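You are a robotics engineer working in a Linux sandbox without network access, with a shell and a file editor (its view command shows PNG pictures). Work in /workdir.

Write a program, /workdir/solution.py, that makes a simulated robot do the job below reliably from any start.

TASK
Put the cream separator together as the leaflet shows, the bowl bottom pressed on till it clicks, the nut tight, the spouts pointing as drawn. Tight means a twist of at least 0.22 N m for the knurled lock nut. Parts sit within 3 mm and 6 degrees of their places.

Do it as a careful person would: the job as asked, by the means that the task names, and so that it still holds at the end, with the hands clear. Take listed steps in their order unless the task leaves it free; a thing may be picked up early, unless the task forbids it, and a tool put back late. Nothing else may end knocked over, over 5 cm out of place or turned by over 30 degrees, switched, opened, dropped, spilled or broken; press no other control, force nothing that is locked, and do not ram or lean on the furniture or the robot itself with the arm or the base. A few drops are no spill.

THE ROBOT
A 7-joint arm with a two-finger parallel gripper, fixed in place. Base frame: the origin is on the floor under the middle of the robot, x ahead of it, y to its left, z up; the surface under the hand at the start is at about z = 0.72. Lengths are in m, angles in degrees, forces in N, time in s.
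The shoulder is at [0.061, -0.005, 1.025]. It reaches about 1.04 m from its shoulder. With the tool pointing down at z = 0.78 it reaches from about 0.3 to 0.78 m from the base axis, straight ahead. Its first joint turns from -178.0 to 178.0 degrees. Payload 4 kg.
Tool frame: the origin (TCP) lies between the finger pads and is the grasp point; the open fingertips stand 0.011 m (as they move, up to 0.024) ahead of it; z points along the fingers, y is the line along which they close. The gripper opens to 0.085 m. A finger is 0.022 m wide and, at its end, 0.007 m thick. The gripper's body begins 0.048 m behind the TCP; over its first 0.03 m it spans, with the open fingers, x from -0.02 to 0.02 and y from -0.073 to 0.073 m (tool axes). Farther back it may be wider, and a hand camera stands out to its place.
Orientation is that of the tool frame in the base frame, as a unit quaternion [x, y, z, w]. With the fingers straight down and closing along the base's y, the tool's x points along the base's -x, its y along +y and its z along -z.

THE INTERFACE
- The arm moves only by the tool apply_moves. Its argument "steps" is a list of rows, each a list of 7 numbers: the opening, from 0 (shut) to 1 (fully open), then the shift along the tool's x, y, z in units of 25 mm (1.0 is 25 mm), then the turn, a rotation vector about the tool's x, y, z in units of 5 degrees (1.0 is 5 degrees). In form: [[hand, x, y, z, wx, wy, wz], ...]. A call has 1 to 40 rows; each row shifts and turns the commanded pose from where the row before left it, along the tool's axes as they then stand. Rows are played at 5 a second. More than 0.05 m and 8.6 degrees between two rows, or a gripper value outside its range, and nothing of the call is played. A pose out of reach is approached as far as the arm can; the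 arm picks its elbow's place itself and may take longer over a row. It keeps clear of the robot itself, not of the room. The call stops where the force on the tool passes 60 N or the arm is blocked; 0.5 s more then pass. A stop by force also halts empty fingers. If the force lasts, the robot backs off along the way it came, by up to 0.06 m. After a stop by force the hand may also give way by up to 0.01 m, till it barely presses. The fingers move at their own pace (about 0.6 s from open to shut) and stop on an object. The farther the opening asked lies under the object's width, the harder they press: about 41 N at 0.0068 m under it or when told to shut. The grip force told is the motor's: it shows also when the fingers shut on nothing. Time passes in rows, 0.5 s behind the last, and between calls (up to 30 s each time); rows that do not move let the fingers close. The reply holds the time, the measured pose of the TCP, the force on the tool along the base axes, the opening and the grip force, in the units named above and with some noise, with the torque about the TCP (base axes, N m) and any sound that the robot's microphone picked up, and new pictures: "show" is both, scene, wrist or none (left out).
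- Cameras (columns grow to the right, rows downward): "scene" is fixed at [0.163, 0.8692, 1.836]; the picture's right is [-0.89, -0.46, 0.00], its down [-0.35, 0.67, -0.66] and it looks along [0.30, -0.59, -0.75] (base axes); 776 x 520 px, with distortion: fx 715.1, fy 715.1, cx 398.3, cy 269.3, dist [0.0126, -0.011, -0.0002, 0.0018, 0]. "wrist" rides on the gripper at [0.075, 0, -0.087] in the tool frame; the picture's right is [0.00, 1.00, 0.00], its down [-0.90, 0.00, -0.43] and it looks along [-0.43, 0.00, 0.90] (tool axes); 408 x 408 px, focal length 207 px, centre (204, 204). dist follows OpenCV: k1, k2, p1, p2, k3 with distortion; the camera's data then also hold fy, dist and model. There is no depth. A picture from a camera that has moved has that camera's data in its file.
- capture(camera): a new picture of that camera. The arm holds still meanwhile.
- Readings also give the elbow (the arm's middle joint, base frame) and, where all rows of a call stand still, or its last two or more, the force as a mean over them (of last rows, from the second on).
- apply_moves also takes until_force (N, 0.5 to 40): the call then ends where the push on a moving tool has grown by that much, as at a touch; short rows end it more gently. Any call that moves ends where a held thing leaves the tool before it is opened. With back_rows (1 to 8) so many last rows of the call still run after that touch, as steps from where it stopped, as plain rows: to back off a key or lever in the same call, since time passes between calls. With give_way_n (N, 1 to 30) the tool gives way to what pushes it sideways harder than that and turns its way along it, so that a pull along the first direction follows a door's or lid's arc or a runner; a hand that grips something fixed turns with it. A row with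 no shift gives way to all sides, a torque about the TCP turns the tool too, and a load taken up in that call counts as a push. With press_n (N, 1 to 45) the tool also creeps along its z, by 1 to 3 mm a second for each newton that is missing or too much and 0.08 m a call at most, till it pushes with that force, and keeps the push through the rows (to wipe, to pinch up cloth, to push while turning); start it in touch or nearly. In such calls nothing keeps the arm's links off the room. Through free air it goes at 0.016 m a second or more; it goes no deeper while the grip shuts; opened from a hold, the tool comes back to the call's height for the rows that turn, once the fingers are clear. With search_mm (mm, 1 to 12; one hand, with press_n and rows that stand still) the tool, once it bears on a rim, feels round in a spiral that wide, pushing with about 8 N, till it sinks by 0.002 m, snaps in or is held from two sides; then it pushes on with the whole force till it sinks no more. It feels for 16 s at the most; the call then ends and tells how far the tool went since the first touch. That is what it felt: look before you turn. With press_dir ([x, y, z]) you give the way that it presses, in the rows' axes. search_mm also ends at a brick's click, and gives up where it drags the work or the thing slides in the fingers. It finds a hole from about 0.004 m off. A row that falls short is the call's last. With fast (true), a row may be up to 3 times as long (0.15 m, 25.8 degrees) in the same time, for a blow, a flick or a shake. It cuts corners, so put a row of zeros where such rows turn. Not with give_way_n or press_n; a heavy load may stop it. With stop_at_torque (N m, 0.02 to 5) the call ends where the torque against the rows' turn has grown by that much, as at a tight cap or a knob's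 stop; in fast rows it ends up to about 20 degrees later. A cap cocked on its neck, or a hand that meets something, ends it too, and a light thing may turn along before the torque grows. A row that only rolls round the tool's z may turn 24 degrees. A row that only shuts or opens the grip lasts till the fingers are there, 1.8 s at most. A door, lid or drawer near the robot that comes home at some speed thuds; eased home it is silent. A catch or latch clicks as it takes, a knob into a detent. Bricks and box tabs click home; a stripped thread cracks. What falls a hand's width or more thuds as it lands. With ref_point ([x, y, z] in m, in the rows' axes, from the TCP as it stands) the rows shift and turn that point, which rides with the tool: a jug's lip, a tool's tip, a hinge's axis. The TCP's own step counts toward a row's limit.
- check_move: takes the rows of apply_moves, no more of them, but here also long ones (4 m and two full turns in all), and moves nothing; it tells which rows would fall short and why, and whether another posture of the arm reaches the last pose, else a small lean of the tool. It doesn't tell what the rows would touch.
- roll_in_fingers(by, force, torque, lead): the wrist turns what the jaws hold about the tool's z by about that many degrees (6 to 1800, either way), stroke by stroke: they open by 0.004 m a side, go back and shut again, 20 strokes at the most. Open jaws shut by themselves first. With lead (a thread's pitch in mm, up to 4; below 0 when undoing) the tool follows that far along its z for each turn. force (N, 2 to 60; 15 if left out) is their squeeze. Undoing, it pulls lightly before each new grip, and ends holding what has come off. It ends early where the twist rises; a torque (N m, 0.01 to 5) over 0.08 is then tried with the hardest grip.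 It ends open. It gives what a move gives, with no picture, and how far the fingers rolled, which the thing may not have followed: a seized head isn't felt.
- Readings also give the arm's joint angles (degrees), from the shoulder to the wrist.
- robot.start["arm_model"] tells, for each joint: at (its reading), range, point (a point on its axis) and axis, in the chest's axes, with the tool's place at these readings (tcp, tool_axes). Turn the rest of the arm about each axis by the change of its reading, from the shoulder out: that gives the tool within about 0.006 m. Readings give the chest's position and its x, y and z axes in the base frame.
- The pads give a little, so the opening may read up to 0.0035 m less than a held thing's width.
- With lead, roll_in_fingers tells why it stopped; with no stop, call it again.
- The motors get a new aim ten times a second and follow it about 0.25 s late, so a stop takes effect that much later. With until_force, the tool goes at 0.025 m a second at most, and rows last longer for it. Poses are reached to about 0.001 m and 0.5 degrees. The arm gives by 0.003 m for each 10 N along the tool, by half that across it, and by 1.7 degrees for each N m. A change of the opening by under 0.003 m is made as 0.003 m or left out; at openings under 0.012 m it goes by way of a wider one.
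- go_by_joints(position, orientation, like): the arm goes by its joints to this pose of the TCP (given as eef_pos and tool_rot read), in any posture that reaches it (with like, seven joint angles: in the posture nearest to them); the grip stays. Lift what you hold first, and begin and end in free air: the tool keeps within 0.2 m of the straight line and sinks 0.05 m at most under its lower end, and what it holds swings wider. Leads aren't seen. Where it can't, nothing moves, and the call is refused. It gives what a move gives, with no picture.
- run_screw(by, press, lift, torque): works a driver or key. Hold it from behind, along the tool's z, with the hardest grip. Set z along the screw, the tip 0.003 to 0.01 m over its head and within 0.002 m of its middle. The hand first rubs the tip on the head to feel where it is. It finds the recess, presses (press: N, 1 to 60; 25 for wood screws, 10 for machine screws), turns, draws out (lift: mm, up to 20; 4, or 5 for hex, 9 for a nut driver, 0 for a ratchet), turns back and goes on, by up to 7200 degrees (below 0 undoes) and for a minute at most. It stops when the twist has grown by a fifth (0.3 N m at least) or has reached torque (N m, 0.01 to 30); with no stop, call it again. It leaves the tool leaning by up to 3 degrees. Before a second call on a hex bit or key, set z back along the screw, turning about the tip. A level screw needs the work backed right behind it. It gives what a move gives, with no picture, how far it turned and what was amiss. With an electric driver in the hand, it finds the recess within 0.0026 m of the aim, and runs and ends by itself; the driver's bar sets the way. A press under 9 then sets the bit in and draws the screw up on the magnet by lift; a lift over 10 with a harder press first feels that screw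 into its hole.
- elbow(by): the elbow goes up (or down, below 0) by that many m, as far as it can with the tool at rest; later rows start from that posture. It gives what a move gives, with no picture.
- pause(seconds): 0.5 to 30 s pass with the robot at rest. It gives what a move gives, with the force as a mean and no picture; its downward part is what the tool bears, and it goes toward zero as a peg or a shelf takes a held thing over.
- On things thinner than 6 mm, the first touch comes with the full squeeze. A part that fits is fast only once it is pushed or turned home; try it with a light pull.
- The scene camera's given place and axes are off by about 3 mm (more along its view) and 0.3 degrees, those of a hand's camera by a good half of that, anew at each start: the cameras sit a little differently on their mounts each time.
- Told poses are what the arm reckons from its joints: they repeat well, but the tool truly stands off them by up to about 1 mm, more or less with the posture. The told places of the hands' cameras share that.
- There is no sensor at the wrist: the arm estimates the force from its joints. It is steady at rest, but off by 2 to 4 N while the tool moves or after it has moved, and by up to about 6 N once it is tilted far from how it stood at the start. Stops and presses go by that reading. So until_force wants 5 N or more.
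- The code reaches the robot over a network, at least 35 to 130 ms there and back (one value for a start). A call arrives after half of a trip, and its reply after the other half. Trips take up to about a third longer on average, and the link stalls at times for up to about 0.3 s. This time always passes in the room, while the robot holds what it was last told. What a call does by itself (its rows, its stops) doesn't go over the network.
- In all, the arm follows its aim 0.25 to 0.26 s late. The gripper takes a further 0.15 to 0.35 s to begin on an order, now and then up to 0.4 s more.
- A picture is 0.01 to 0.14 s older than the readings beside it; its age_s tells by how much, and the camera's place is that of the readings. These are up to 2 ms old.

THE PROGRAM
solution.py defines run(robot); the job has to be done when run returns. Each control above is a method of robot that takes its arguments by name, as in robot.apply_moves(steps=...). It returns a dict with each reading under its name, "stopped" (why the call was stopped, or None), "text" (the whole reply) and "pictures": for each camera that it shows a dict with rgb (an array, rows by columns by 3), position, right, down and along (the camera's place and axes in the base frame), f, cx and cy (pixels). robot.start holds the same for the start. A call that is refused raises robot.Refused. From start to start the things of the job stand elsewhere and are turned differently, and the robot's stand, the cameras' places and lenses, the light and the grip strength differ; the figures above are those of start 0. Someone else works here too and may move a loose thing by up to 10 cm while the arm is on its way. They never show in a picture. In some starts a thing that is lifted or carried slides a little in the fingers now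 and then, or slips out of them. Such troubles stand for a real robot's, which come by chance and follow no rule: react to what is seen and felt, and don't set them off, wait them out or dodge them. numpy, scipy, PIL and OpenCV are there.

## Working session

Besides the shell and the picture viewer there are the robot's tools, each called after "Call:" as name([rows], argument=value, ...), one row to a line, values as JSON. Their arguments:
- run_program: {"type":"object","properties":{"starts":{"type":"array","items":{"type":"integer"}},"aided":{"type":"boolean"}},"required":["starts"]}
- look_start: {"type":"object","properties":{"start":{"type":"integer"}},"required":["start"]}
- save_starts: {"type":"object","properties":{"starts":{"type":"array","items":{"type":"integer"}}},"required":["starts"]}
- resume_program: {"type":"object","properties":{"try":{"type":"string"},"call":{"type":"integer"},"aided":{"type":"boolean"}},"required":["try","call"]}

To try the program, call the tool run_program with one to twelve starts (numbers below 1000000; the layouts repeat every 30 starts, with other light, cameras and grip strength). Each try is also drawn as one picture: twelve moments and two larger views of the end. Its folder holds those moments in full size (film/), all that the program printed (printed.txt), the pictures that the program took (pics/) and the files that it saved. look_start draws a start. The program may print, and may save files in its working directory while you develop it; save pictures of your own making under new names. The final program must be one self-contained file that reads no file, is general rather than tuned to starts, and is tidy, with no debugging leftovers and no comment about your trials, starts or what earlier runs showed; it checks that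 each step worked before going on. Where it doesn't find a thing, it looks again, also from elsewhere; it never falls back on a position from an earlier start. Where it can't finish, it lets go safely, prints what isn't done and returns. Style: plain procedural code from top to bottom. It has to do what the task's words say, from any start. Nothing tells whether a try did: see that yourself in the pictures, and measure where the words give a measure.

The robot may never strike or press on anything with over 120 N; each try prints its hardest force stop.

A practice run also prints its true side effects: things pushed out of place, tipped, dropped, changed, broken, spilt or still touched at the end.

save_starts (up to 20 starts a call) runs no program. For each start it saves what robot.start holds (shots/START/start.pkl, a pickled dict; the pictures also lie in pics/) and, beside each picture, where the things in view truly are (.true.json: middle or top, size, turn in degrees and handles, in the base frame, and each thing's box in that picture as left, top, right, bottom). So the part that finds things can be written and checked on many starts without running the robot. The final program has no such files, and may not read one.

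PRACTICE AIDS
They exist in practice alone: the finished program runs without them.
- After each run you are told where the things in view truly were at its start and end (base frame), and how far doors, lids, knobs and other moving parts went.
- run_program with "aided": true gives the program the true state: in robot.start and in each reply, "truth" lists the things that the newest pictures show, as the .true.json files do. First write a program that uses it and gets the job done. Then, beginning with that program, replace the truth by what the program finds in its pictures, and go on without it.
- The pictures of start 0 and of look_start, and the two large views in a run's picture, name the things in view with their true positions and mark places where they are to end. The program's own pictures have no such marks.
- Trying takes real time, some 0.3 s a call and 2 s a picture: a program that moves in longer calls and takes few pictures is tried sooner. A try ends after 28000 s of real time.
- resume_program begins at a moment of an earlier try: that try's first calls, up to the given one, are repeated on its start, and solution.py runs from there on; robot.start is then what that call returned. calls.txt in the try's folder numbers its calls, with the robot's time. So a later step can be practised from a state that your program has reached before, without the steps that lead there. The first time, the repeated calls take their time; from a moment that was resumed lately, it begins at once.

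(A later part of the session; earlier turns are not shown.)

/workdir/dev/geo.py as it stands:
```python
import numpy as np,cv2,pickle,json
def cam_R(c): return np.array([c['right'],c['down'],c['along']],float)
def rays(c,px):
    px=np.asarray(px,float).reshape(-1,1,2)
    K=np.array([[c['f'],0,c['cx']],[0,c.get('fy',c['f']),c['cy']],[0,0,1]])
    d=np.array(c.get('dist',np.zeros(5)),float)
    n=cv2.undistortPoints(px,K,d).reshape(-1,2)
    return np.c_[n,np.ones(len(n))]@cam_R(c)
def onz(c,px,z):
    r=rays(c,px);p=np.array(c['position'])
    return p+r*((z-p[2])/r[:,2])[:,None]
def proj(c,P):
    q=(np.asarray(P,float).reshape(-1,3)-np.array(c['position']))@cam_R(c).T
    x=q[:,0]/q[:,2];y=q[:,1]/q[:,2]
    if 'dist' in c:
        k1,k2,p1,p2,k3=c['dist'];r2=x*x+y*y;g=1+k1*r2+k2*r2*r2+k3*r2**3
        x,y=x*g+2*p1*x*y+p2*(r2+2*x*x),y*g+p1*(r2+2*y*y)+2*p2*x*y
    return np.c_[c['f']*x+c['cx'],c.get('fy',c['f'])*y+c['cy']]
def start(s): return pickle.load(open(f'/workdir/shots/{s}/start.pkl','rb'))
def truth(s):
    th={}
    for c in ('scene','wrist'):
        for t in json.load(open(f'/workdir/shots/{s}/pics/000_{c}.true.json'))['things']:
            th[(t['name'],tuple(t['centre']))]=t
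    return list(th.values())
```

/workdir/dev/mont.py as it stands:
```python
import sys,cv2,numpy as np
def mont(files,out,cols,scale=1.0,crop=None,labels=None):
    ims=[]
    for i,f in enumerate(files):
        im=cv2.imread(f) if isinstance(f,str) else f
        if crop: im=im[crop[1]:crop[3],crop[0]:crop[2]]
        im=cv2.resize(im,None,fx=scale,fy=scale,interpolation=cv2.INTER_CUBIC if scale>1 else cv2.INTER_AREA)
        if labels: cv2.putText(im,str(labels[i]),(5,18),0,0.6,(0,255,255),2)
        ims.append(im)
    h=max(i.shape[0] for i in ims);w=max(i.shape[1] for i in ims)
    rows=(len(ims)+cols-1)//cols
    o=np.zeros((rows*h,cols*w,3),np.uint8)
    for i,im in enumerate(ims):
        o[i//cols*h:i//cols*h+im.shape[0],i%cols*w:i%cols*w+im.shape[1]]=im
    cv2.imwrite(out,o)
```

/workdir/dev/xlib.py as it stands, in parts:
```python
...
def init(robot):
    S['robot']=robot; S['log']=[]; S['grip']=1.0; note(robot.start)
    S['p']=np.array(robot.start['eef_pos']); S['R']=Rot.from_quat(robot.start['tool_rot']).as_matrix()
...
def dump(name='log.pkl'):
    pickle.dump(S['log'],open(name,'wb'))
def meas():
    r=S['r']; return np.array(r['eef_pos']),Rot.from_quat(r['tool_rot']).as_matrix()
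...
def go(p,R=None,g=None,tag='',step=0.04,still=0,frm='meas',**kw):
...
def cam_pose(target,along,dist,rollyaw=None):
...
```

View /workdir/dev/m1.png

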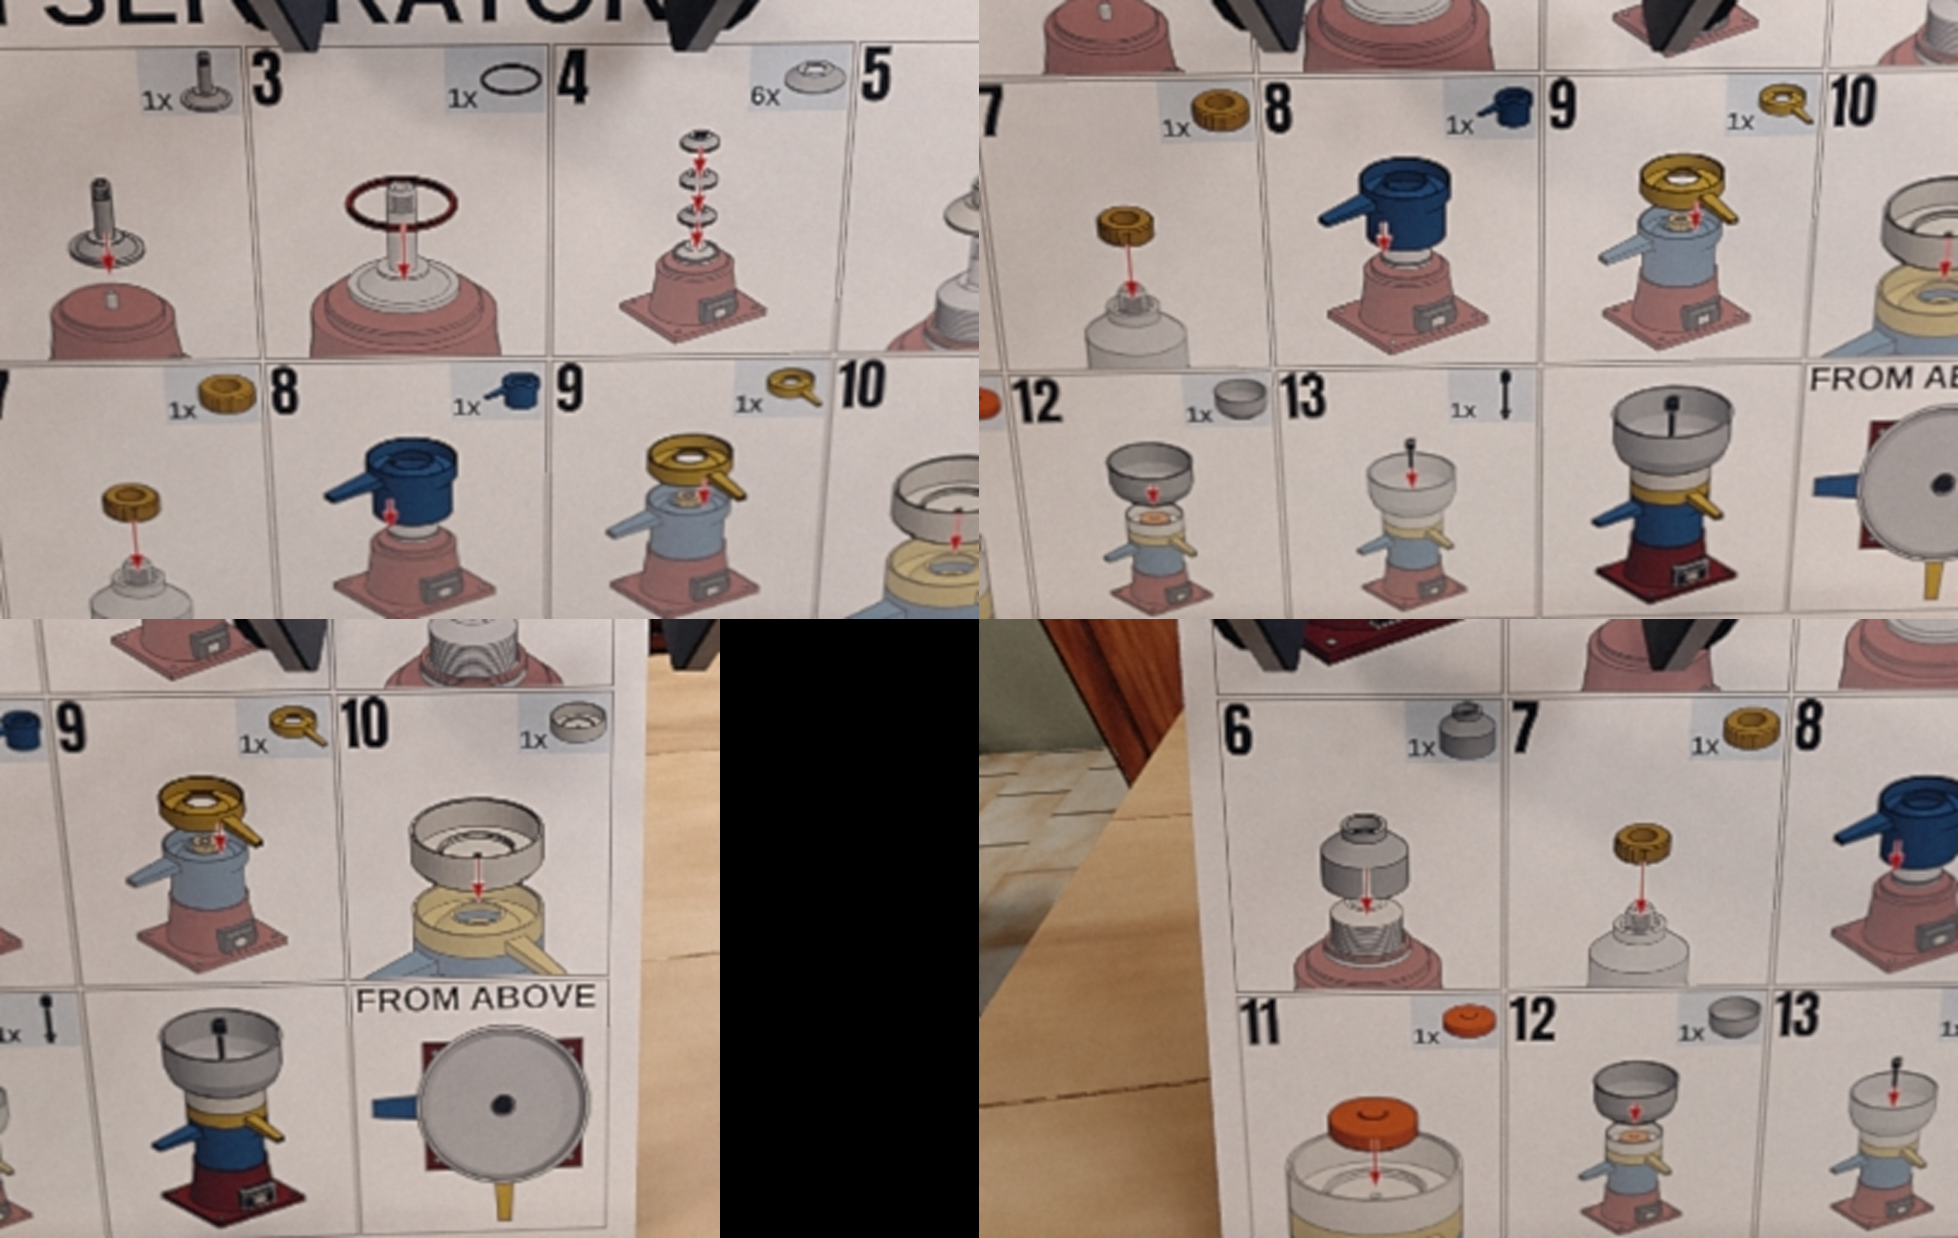

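```bash
cd /workdir/dev; cat > leaf.py <<'E'
from geo import *
from mont import *
ref=start(3)['pictures']['scene']['rgb']
# reference corners in start 3 picture via SIFT to start 27 etc.
sift=cv2.SIFT_create()
def feats(im):
    g=cv2.resize(cv2.cvtColor(im,cv2.COLOR_RGB2GRAY),None,fx=2,fy=2,interpolation=cv2.INTER_CUBIC)
    g=cv2.createCLAHE(3,(8,8)).apply(g)
    return sift.detectAndCompute(g,None)
c0=start(0)['pictures']['scene']
a=np.array([0.777,0.376,0.72]);b=np.array([0.731,-0.044,0.72]);ta=np.array([0.95,0.339,0.958])
corn=np.float32([(131,242),(291,116),(360,238),(226,376)])
W,H=840,594
def rect(im,corn): return cv2.warpPerspective(im,cv2.getPerspectiveTransform(np.float32(corn),np.float32([(0,0),(W,0),(W,H),(0,H)])),(W,H),flags=cv2.INTER_CUBIC)
R0=rect(c0['rgb'],corn)
k0,d0=sift.detectAndCompute(cv2.cvtColor(R0,cv2.COLOR_RGB2GRAY),None)
outs=[]
for s in range(30):
    c=start(s)['pictures']['scene'];base=[t for t in truth(s) if t['name']=='separator base'][0]
    th=np.radians(base['yaw']+90);Rz=np.array([[np.cos(th),-np.sin(th),0],[np.sin(th),np.cos(th),0],[0,0,1]])
    P=(np.array([ta,ta+b-a,b,a])-[0.58,-0.085,0.77])@Rz.T+base['centre']
    px=proj(c,P); 
    ctr=px.mean(0); px2=ctr+(px-ctr)*1.3
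    R1=rect(c['rgb'],px2)
    k,d=sift.detectAndCompute(cv2.createCLAHE(2,(4,4)).apply(cv2.cvtColor(R1,cv2.COLOR_RGB2GRAY)),None)
    m=[x for x,y in cv2.BFMatcher().knnMatch(d,d0,k=2) if x.distance<0.85*y.distance]
    Hm,inl=cv2.findHomography(np.float32([k[x.queryIdx].pt for x in m]),np.float32([k0[x.trainIdx].pt for x in m]),cv2.RANSAC,5)
    o=cv2.warpPerspective(R1,Hm,(W,H))
    outs.append(o[400:,490:,::-1].copy())
mont(outs,'m2.png',6,0.9,None,list(range(30)))
E
python3 leaf.py
```

```text
(no output)
```

View /workdir/dev/m2.png

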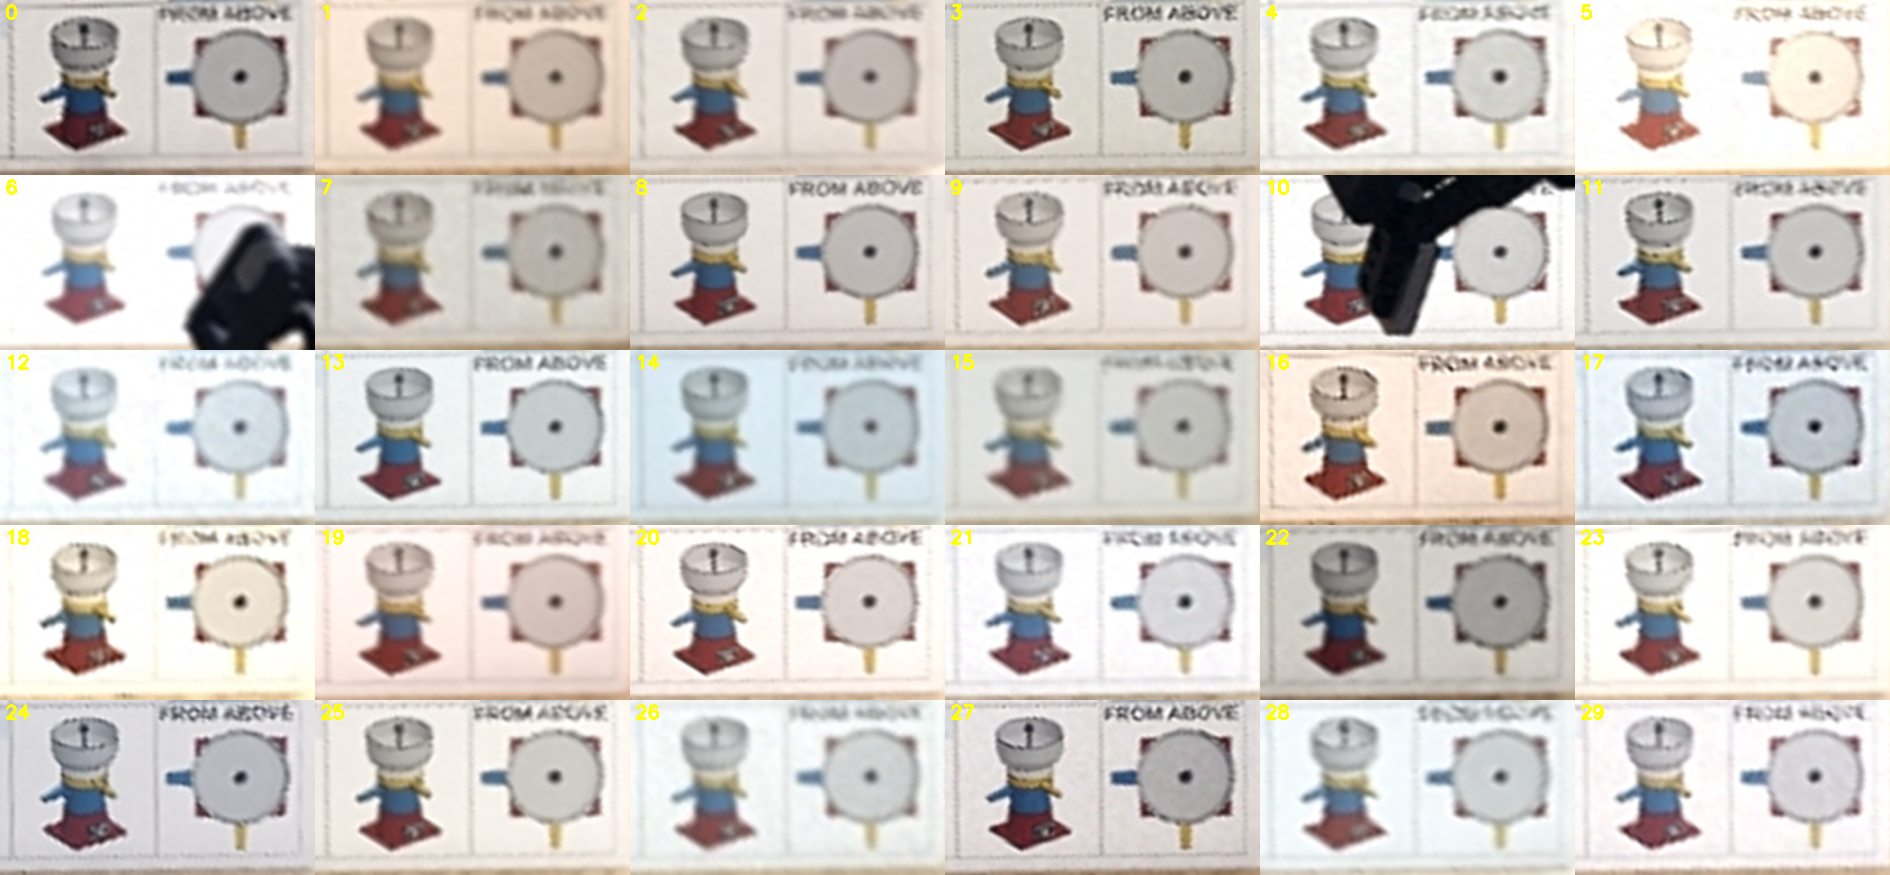

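```bash
cd /workdir/dev; python3 -c "import torch" ; python3 -c "import sklearn"; python3 -c "import matplotlib; print('mpl')"; python3 -c "import numba"; which gcc g++ cc; pip list 2>/dev/null | head -50
cat > ex2.py <<'E'
def run(robot):
    init(robot)
    T={'bb':((0.4425,-0.082,0.75),[(90,0,0.15),(55,0,0.15),(25,-60,0.16),(25,60,0.16)]),
       'base':((0.58,-0.085,0.81),[(90,0,0.16),(55,0,0.15),(20,0,0.16),(20,-60,0.16)]),
       'hood':((0.674,0.093,0.76),[(90,0,0.15),(55,0,0.15),(35,-30,0.17)]),
       'disc':((0.511,0.09,0.745),[(90,0,0.15),(55,0,0.15),(25,30,0.16)]),
       'ring':((0.429,0.169,0.737),[(90,0,0.15),(55,0,0.15),(25,40,0.16)]),
       'pin':((0.466,0.322,0.79),[(90,0,0.18),(55,0,0.17),(25,20,0.18)]),
       'nut':((0.5627,0.3088,0.735),[(90,0,0.17),(60,-30,0.15)]),
       'top':((0.574,0.395,0.735),[(90,0,0.15),(55,0,0.15),(25,-10,0.16)]),
       'float':((0.667,0.304,0.735),[(90,0,0.15),(55,0,0.15),(35,-40,0.16)]),
       'skim':((0.491,-0.276,0.79),[(90,0,0.17),(55,0,0.17),(20,20,0.2),(20,-60,0.2)]),
       'cream':((0.5,-0.507,0.745),[(90,-40,0.17),(55,-40,0.17),(22,-20,0.2),(22,0,0.2)]),
       'cham':((0.664,-0.261,0.75),[(90,0,0.17),(55,0,0.18),(45,50,0.2)]),
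       'tank':((0.713,-0.496,0.78),[(90,-30,0.2),(60,-30,0.2),(25,-10,0.24)])}
    for n,(c,vs) in T.items():
        for el,az,d in vs:
            e,a=np.radians([el,az])
            al=np.array([np.cos(e)*np.cos(a),np.cos(e)*np.sin(a),-np.sin(e)])
            p,R=cam_pose(c,al,d,az)
            p0,R0=meas()
            go([p0[0],p0[1],0.93],R0,tag='up')
            go([p[0],p[1],0.93],R,tag='over')
            r=go(p,R,tag=f'{n}_{el}_{az}',show='wrist',still=1)
    p0,R0=meas()
    go([p0[0],p0[1],1.0],R0,tag='up')
    dump()
E
cat xlib.py ex2.py > ../solution.py
```

```text
Traceback (most recent call last):
  File "<string>", line 1, in <module>
    import torch
ModuleNotFoundError: No module named 'torch'
Traceback (most recent call last):
  File "<string>", line 1, in <module>
    import sklearn
ModuleNotFoundError: No module named 'sklearn'
Traceback (most recent call last):
  File "<string>", line 1, in <module>
    import matplotlib; print('mpl')
    ^^^^^^^^^^^^^^^^^
ModuleNotFoundError: No module named 'matplotlib'
Traceback (most recent call last):
  File "<string>", line 1, in <module>
    import numba
ModuleNotFoundError: No module named 'numba'
which: no gcc in (/usr/local/sbin:/usr/local/bin:/usr/sbin:/usr/bin:/sbin:/bin)
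which: no g++ in (/usr/local/sbin:/usr/local/bin:/usr/sbin:/usr/bin:/sbin:/bin)
which: no cc in (/usr/local/sbin:/usr/local/bin:/usr/sbin:/usr/bin:/sbin:/bin)
```

Call:
run_program(starts=[0], aided=true)

```text
start 0: the program ran to its end; ended at 224 s after 127 calls; force stops 0; side effects: none; picture: runs/005_start0/film.png
truly, at the start (base frame, m): separator base middle [0.58, -0.085, 0.77], turned -90.0 degrees; rubber ring middle [0.429, 0.169, 0.737], turned -89.0 degrees; cone disc middle [0.427, 0.25, 0.743], turned -89.0 degrees; cone disc middle [0.511, 0.09, 0.743], turned -89.0 degrees; cone disc middle [0.51, 0.171, 0.743], turned -89.0 degrees; cone disc middle [0.508, 0.252, 0.743], turned -89.0 degrees; cone disc middle [0.593, 0.091, 0.743], turned -89.0 degrees; cone disc middle [0.592, 0.172, 0.743], turned -89.0 degrees; top disc middle [0.574, 0.395, 0.731], turned 178.0 degrees; bowl hood middle [0.674, 0.093, 0.75], turned -89.0 degrees; skim milk spout middle [0.491, -0.276, 0.765], turned -85.0 degrees; cream spout middle [0.5, -0.507, 0.741], turned 175.0 degrees; float chamber middle [0.664, -0.261, 0.744], turned -85.0 degrees; float middle [0.667, 0.304, 0.735], turned 106.0 degrees; milk tank middle [0.713, -0.496, 0.766], turned -173.0 degrees; tap pin middle [0.466, 0.322, 0.776], turned -89.0 degrees
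truly, at the end (base frame, m): separator base middle [0.58, -0.085, 0.77], turned -90.0 degrees; rubber ring middle [0.429, 0.169, 0.737], turned -89.0 degrees; cone disc middle [0.427, 0.25, 0.743], turned -89.0 degrees; cone disc middle [0.511, 0.09, 0.743], turned -89.0 degrees; cone disc middle [0.51, 0.171, 0.743], turned -89.0 degrees; cone disc middle [0.508, 0.252, 0.743], turned -89.0 degrees; cone disc middle [0.593, 0.091, 0.743], turned -89.0 degrees; cone disc middle [0.592, 0.172, 0.743], turned -89.0 degrees; top disc middle [0.574, 0.395, 0.731], turned 178.0 degrees; bowl hood middle [0.674, 0.093, 0.75], turned -89.0 degrees; skim milk spout middle [0.491, -0.276, 0.765], turned -85.0 degrees; cream spout middle [0.5, -0.507, 0.741], turned 175.0 degrees; float chamber middle [0.664, -0.261, 0.744], turned -85.0 degrees; float middle [0.667, 0.304, 0.735], turned 106.0 degrees; milk tank middle [0.713, -0.496, 0.766], turned -173.0 degrees; tap pin middle [0.466, 0.322, 0.776], turned -89.0 degrees
.0851 0.0 stop None q [-55.2, 77.1, -104.7, 52.9, 90.1, 107.7, 175.1]
up t 205.1 err [0.2 0.2 0. ] aerr [-0.01 -0.11  0.  ] F [1.2, 0.8, 0.7] w 0.0851 0.0 stop None q [-54.7, 77.9, -107.6, 52.4, 92.7, 109.5, 175.3]
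over t 207.1 err [-0.6 -0.6 -0.1] aerr [-0.26 -0.03  0.32] F [-1.0, 1.4, 0.9] w 0.0851 0.0 stop None q [-50.7, 76.0, -102.9, 60.2, 86.0, 98.7, 168.9]
cham_55_0 t 209.2 err [0.9 1.  0.4] aerr [ 0.12  0.31 -0.1 ] F [-1.2, -0.5, 1.0] w 0.0851 0.1 stop None q [-52.8, 84.9, -98.9, 67.4, 91.0, 91.2, 165.1]
up t 211.2 err [-1.4 -0.4 -0.9] aerr [-0.   -0.11 -0.  ] F [0.7, 0.3, 0.7] w 0.0851 0.1 stop None q [-50.6, 76.0, -102.7, 60.0, 85.7, 98.7, 168.5]
over t 213.1 err [ 9.2 27.7 -0.6] aerr [ -3.55   8.4  -43.67] F [-0.2, -0.3, 0.1] w 0.0851 0.1 stop None q [-50.2, 81.7, -115.0, 60.4, 95.2, 105.1, 175.2]
cham_45_50 t 213.9 err [ 9.2 27.7 94.9] aerr [ -3.55   8.4  -43.67] F [-0.2, -0.3, 0.1] w 0.0851 0.0 stop None q [-50.2, 81.7, -115.0, 60.4, 95.2, 105.1, 175.2]
up t 214.7 err [ 0.   0.  -0.8] aerr [0. 0. 0.] F [-0.2, -0.2, 0.2] w 0.0851 0.1 stop None q [-50.2, 81.7, -115.0, 60.4, 95.2, 105.1, 175.2]
over t 215.4 err [-92.4 245.   -0.8] aerr [ -6.8  -36.09  34.7 ] F [-0.3, 0.2, 0.4] w 0.0851 0.0 stop None q [-50.2, 81.7, -114.9, 60.2, 95.3, 105.1, 175.4]
tank_90_-30 t 216.2 err [-92.8 241.2  59.3] aerr [ -6.63 -35.86  33.61] F [-1.3, 1.5, 0.6] w 0.0851 0.0 stop None q [-50.3, 81.7, -114.9, 59.4, 95.1, 105.1, 175.2]
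up t 217.0 err [ 0.1  0.1 -0.7] aerr [0. 0. 0.] F [-1.3, 1.9, 0.5] w 0.0851 0.1 stop None q [-50.2, 81.6, -114.8, 59.3, 95.0, 105.1, 175.2]
over t 217.8 err [-49.3 208.6  -0.9] aerr [-0.2  -5.6  33.58] F [-0.6, 2.2, 1.9] w 0.0851 0.1 stop None q [-50.0, 81.2, -114.2, 57.5, 95.2, 105.1, 175.3]
tank_60_-30 t 218.6 err [-46.9 196.3  52.9] aerr [ 0.27 -5.48 31.53] F [-1.4, 1.7, 1.6] w 0.0851 0.0 stop None q [-50.0, 81.2, -113.5, 55.0, 95.4, 104.5, 175.7]
up t 219.4 err [-0.7 -0.6  0.1] aerr [-0.09  0.   -0.35] F [0.9, 1.3, -0.9] w 0.0851 0.0 stop None q [-50.7, 79.3, -110.0, 54.8, 91.9, 102.6, 175.3]
over t 221.3 err [1.5 3.9 1.4] aerr [-0.13  0.59  0.31] F [0.0, 1.4, 0.6] w 0.0851 0.0 stop None q [-79.3, 84.7, -107.1, 73.3, 92.9, 69.1, 175.5]
tank_25_-10 t 222.5 err [ 0.4  0.3 -0.2] aerr [-0.15 -0.18 -0.17] F [-0.5, 1.6, 2.0] w 0.0851 0.0 stop None q [-81.1, 91.0, -103.5, 77.1, 98.3, 63.5, 173.9]
up t 223.8 err [ -0.4   0.1 -62. ] aerr [ 0.01  0.11 -0.  ] F [-0.9, 0.2, 0.7] w 0.0851 0.1 stop None q [-79.7, 84.5, -107.7, 73.3, 93.1, 69.0, 175.3]
```

```bash
cd /workdir; grep -v '^up\|^over' runs/005_start0/printed.txt | cut -c1-190; cd dev; cat > lg.py <<'E'
import pickle,glob
def load(n):
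    return pickle.load(open(glob.glob(f'/workdir/runs/{n:03d}_*/log.pkl')[0],'rb'))
def pics(n,cam='wrist'):
    return [(t,r['pictures'][cam],r) for t,r in load(n) if r.get('pictures') and cam in r['pictures']]
E
python3 -c "
from mont import *; from lg import *
P=pics(5)[1:]
mont([p['rgb'][:,:,::-1].copy() for t,p,r in P[:20]],'m1.png',5,1.5,(74,74,334,334),[t for t,p,r in P[:20]])
mont([p['rgb'][:,:,::-1].copy() for t,p,r in P[20:]],'m2.png',6,1.2,(74,74,334,334),[t for t,p,r in P[20:]])
"
```

```text
bb_90_0 t 5.4 err [-0.3  0.2 -1.1] aerr [-0.56  0.14  0.13] F [1.4, 2.5, 2.2] w 0.0851 0.1 stop None q [-27.2, 57.4, -35.6, 82.4, 30.2, 77.3, 164.1]
bb_55_0 t 10.2 err [-0.3  0.5 -0.6] aerr [0.   0.19 0.  ] F [-0.4, 0.6, 1.0] w 0.0851 0.0 stop None q [-42.2, 37.0, -39.4, 123.8, 53.6, 26.0, 141.9]
bb_25_-60 t 16.0 err [-0.8 -0.  -0.5] aerr [0.05 0.24 0.22] F [-0.2, 2.8, 1.3] w 0.0851 0.1 stop None q [16.0, 39.9, -9.4, 135.8, 91.3, 45.0, 7.9]
bb_25_60 t 22.1 err [  3.5  32.  129. ] aerr [ -0.49   1.05 -72.16] F [-1.2, 1.4, 1.0] w 0.0851 0.0 stop None q [-77.4, 27.8, -86.1, 144.8, 106.5, 35.4, 73.5]
base_90_0 t 27.5 err [-0.2 -0.1 -0.8] aerr [0.19 0.25 0.31] F [0.1, 0.6, 1.3] w 0.0851 0.1 stop None q [-17.6, 70.7, -45.1, 35.2, 39.2, 109.1, 173.3]
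base_55_0 t 31.7 err [-0.7 -0.6 -0.7] aerr [-0.11  0.19 -0.01] F [0.0, 1.7, 2.3] w 0.0851 0.1 stop None q [-40.5, 46.4, -51.6, 94.5, 46.0, 51.5, 153.0]
base_20_0 t 37.0 err [ 0.2  0.  -0.5] aerr [-0.15 -0.18  0.06] F [0.2, 0.8, 0.5] w 0.0851 0.1 stop None q [-59.3, 51.1, -61.7, 136.1, 143.0, 41.8, 68.0]
base_20_-60 t 41.4 err [-0.2  0.3 -0.1] aerr [-0.27 -0.02  0.  ] F [-1.3, 2.4, 0.0] w 0.0851 0.0 stop None q [-11.1, 49.7, -46.0, 111.1, 88.4, 76.9, 34.4]
hood_90_0 t 46.7 err [-23.5 -23.8 124. ] aerr [ -6.03 -10.61  -8.41] F [-0.3, 1.7, 1.9] w 0.0851 0.0 stop None q [4.9, 73.1, -45.9, 6.8, 44.8, 117.5, 160.6]
hood_55_0 t 52.4 err [-1.3  0.1 -0.7] aerr [0.   0.08 0.  ] F [0.1, 1.5, 1.0] w 0.0851 0.1 stop None q [-2.7, 51.7, -22.9, 76.4, 26.8, 47.7, 152.4]
hood_35_-30 t 56.9 err [ 0.4 -0.2 -0.5] aerr [-0.05  0.1  -0.22] F [-0.1, -0.1, -0.7] w 0.0851 0.1 stop None q [28.1, 43.8, 9.8, 96.6, 38.3, 26.5, 95.1]
disc_90_0 t 62.0 err [-0.7 -1.4 -0.1] aerr [-0.11  0.14  0.03] F [1.9, 2.0, 2.0] w 0.0851 0.0 stop None q [-0.9, 61.2, -20.4, 64.6, 12.3, 82.0, 162.2]
disc_55_0 t 68.1 err [0.8 0.6 1.4] aerr [-0.11  0.08 -0.01] F [0.2, 1.5, 0.8] w 0.0851 0.0 stop None q [2.2, 36.9, -14.7, 111.5, 26.2, 25.5, 143.6]
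disc_25_30 t 73.4 err [-0.6  0.1  0.1] aerr [ 0.    0.06 -0.2 ] F [-0.4, 0.2, 1.4] w 0.0851 0.0 stop None q [1.6, 40.3, 9.7, 143.3, 39.2, -45.6, 175.4]
ring_90_0 t 81.1 err [-0.1  2.4 -0.1] aerr [ 0.94 -0.22  0.02] F [1.4, 0.5, 2.1] w 0.0851 0.0 stop None q [33.1, 55.3, 28.6, 83.0, 150.5, -75.0, 4.9]
ring_55_0 t 85.6 err [ 0.5 -0.8 -0.5] aerr [-0.23  0.08 -0.02] F [0.3, 2.8, 0.9] w 0.0851 0.0 stop None q [46.5, 35.0, 26.0, 122.6, 147.6, -19.5, 4.3]
ring_25_40 t 92.1 err [  0.8   0.3 141. ] aerr [-0.3  -0.08  0.04] F [-0.5, -0.8, 0.8] w 0.0851 0.0 stop None q [-6.2, 7.1, -14.0, 144.9, 71.6, -19.2, 136.7]
pin_90_0 t 98.5 err [ 0.1  0.1 -0.3] aerr [0.25 0.03 0.06] F [1.1, 0.0, 1.9] w 0.0851 0.0 stop None q [36.2, 58.8, 18.3, 52.0, 154.3, -95.1, -19.8]
pin_55_0 t 102.5 err [ 0.3 -0.4 -0.7] aerr [-0.35 -0.03  0.09] F [-0.2, 0.0, 1.5] w 0.0851 0.3 stop None q [66.9, 38.5, 37.6, 98.2, 156.2, -44.2, -20.8]
pin_25_20 t 107.4 err [ 1.1 -0.3  0.9] aerr [ 0.14 -0.27 -0.14] F [-0.7, 0.9, -0.4] w 0.0851 0.1 stop None q [71.7, 31.4, 24.1, 135.3, 153.1, 20.3, -6.6]
nut_90_0 t 114.8 err [-0.7 -0.7  0. ] aerr [ 0.22  0.03 -0.05] F [-0.9, 1.2, 1.6] w 0.0851 0.1 stop None q [25.5, 83.7, 18.3, 5.5, 150.6, -114.2, -26.2]
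nut_60_-30 t 121.9 err [ 0.2 -0.5 -0.2] aerr [-0.48 -0.01  0.3 ] F [-0.2, -0.2, 1.6] w 0.0851 0.0 stop None q [52.2, 56.5, 38.0, 75.9, 147.4, -56.4, -40.2]
top_90_0 t 127.4 err [-13.  -29.6 133.8] aerr [-2.13 -9.58 -9.41] F [0.5, -0.3, 2.6] w 0.0851 0.0 stop None q [30.9, 74.4, 33.7, 2.3, 136.8, -116.6, -42.8]
top_55_0 t 132.5 err [0.3 0.2 0.7] aerr [0.23 0.31 0.02] F [-0.1, 0.1, 2.3] w 0.0851 0.0 stop None q [58.4, 60.2, 40.3, 68.4, 144.4, -55.5, -18.0]
top_25_-10 t 138.4 err [-0.7  1.3  0.3] aerr [0.02 0.17 0.13] F [-0.7, 0.5, 1.1] w 0.0851 0.0 stop None q [88.2, 67.4, 59.1, 92.0, 142.8, -25.8, -40.4]
float_90_0 t 144.7 err [-47.5  28.8 148.3] aerr [ -1.51 -19.89  -2.49] F [0.0, 0.5, 1.7] w 0.0851 0.1 stop None q [29.2, 72.6, 40.6, 1.7, 137.6, -111.5, -31.5]
float_55_0 t 149.5 err [ 0.5  0.  -0. ] aerr [-0.01 -0.16  0.11] F [0.1, 0.9, 0.8] w 0.0851 0.1 stop None q [46.9, 64.3, 45.3, 61.3, 137.9, -60.0, -5.5]
float_35_-40 t 155.9 err [-0.4  1.   1.3] aerr [0.16 0.08 0.  ] F [-0.6, 2.1, 0.3] w 0.0851 0.1 stop None q [66.2, 73.7, 65.7, 63.9, 141.3, -59.0, -58.8]
skim_90_0 t 162.7 err [ 0.4  0.7 -0.4] aerr [-0.56  0.03  0.13] F [1.2, 1.0, 3.2] w 0.0851 0.1 stop None q [-8.4, 63.7, 45.6, 53.2, 156.7, -94.5, 43.0]
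skim_55_0 t 166.7 err [-0.7 -0.3  0.6] aerr [ 0.03 -0.16 -0.34] F [-0.6, 0.2, 0.5] w 0.0851 0.0 stop None q [-11.9, 37.4, 38.5, 100.6, 140.0, -48.4, 69.7]
skim_20_20 t 171.7 err [-0.4 -1.   0.1] aerr [-0.04  0.05  0.16] F [-0.4, 0.0, -0.3] w 0.0851 0.1 stop None q [-63.3, 39.2, 5.6, 114.0, 110.7, -52.4, 145.0]
skim_20_-60 t 179.3 err [1.3 0.3 0.7] aerr [ 0.12 -0.07  0.05] F [-0.3, 2.3, 0.0] w 0.0851 0.1 stop None q [29.8, 40.9, 49.1, 137.5, -22.0, -15.9, 146.4]
cream_90_-40 t 185.3 err [-15.   64.  121.6] aerr [-11.58  -9.33  -4.09] F [-1.1, -1.0, 0.9] w 0.0851 0.0 stop None q [-48.5, 71.3, -50.0, 11.6, 49.1, 112.0, 175.2]
cream_55_-40 t 189.2 err [-0.1  0.9  0.4] aerr [ 0.01 -0.04  0.12] F [0.9, 0.4, 0.8] w 0.0851 0.0 stop None q [-73.2, 67.4, -60.1, 65.0, 59.6, 66.4, 157.7]
cream_22_-20 t 195.1 err [-0.3 -0.8  0.3] aerr [-0.06 -0.16 -0.28] F [-1.5, 1.4, -0.5] w 0.0851 0.1 stop None q [-101.9, 65.8, -60.0, 105.4, 99.1, 16.6, 144.4]
cream_22_0 t 200.6 err [  2.4  15.5 121. ] aerr [ -0.04   0.1  -13.2 ] F [-2.8, 1.7, 0.7] w 0.0851 0.1 stop None q [-103.3, 92.0, -115.3, 95.8, 93.3, 73.1, 175.1]
cham_90_0 t 204.3 err [-108.7  -93.8  117. ] aerr [ -3.02 -27.21  -5.49] F [0.5, -0.2, 0.3] w 0.0851 0.0 stop None q [-55.2, 77.1, -104.7, 52.9, 90.1, 107.7, 175.1]
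cham_55_0 t 209.2 err [0.9 1.  0.4] aerr [ 0.12  0.31 -0.1 ] F [-1.2, -0.5, 1.0] w 0.0851 0.1 stop None q [-52.8, 84.9, -98.9, 67.4, 91.0, 91.2, 165.1]
cham_45_50 t 213.9 err [ 9.2 27.7 94.9] aerr [ -3.55   8.4  -43.67] F [-0.2, -0.3, 0.1] w 0.0851 0.0 stop None q [-50.2, 81.7, -115.0, 60.4, 95.2, 105.1, 175.2]
tank_90_-30 t 216.2 err [-92.8 241.2  59.3] aerr [ -6.63 -35.86  33.61] F [-1.3, 1.5, 0.6] w 0.0851 0.0 stop None q [-50.3, 81.7, -114.9, 59.4, 95.1, 105.1, 175.2]
tank_60_-30 t 218.6 err [-46.9 196.3  52.9] aerr [ 0.27 -5.48 31.53] F [-1.4, 1.7, 1.6] w 0.0851 0.0 stop None q [-50.0, 81.2, -113.5, 55.0, 95.4, 104.5, 175.7]
tank_25_-10 t 222.5 err [ 0.4  0.3 -0.2] aerr [-0.15 -0.18 -0.17] F [-0.5, 1.6, 2.0] w 0.0851 0.0 stop None q [-81.1, 91.0, -103.5, 77.1, 98.3, 63.5, 173.9]
```

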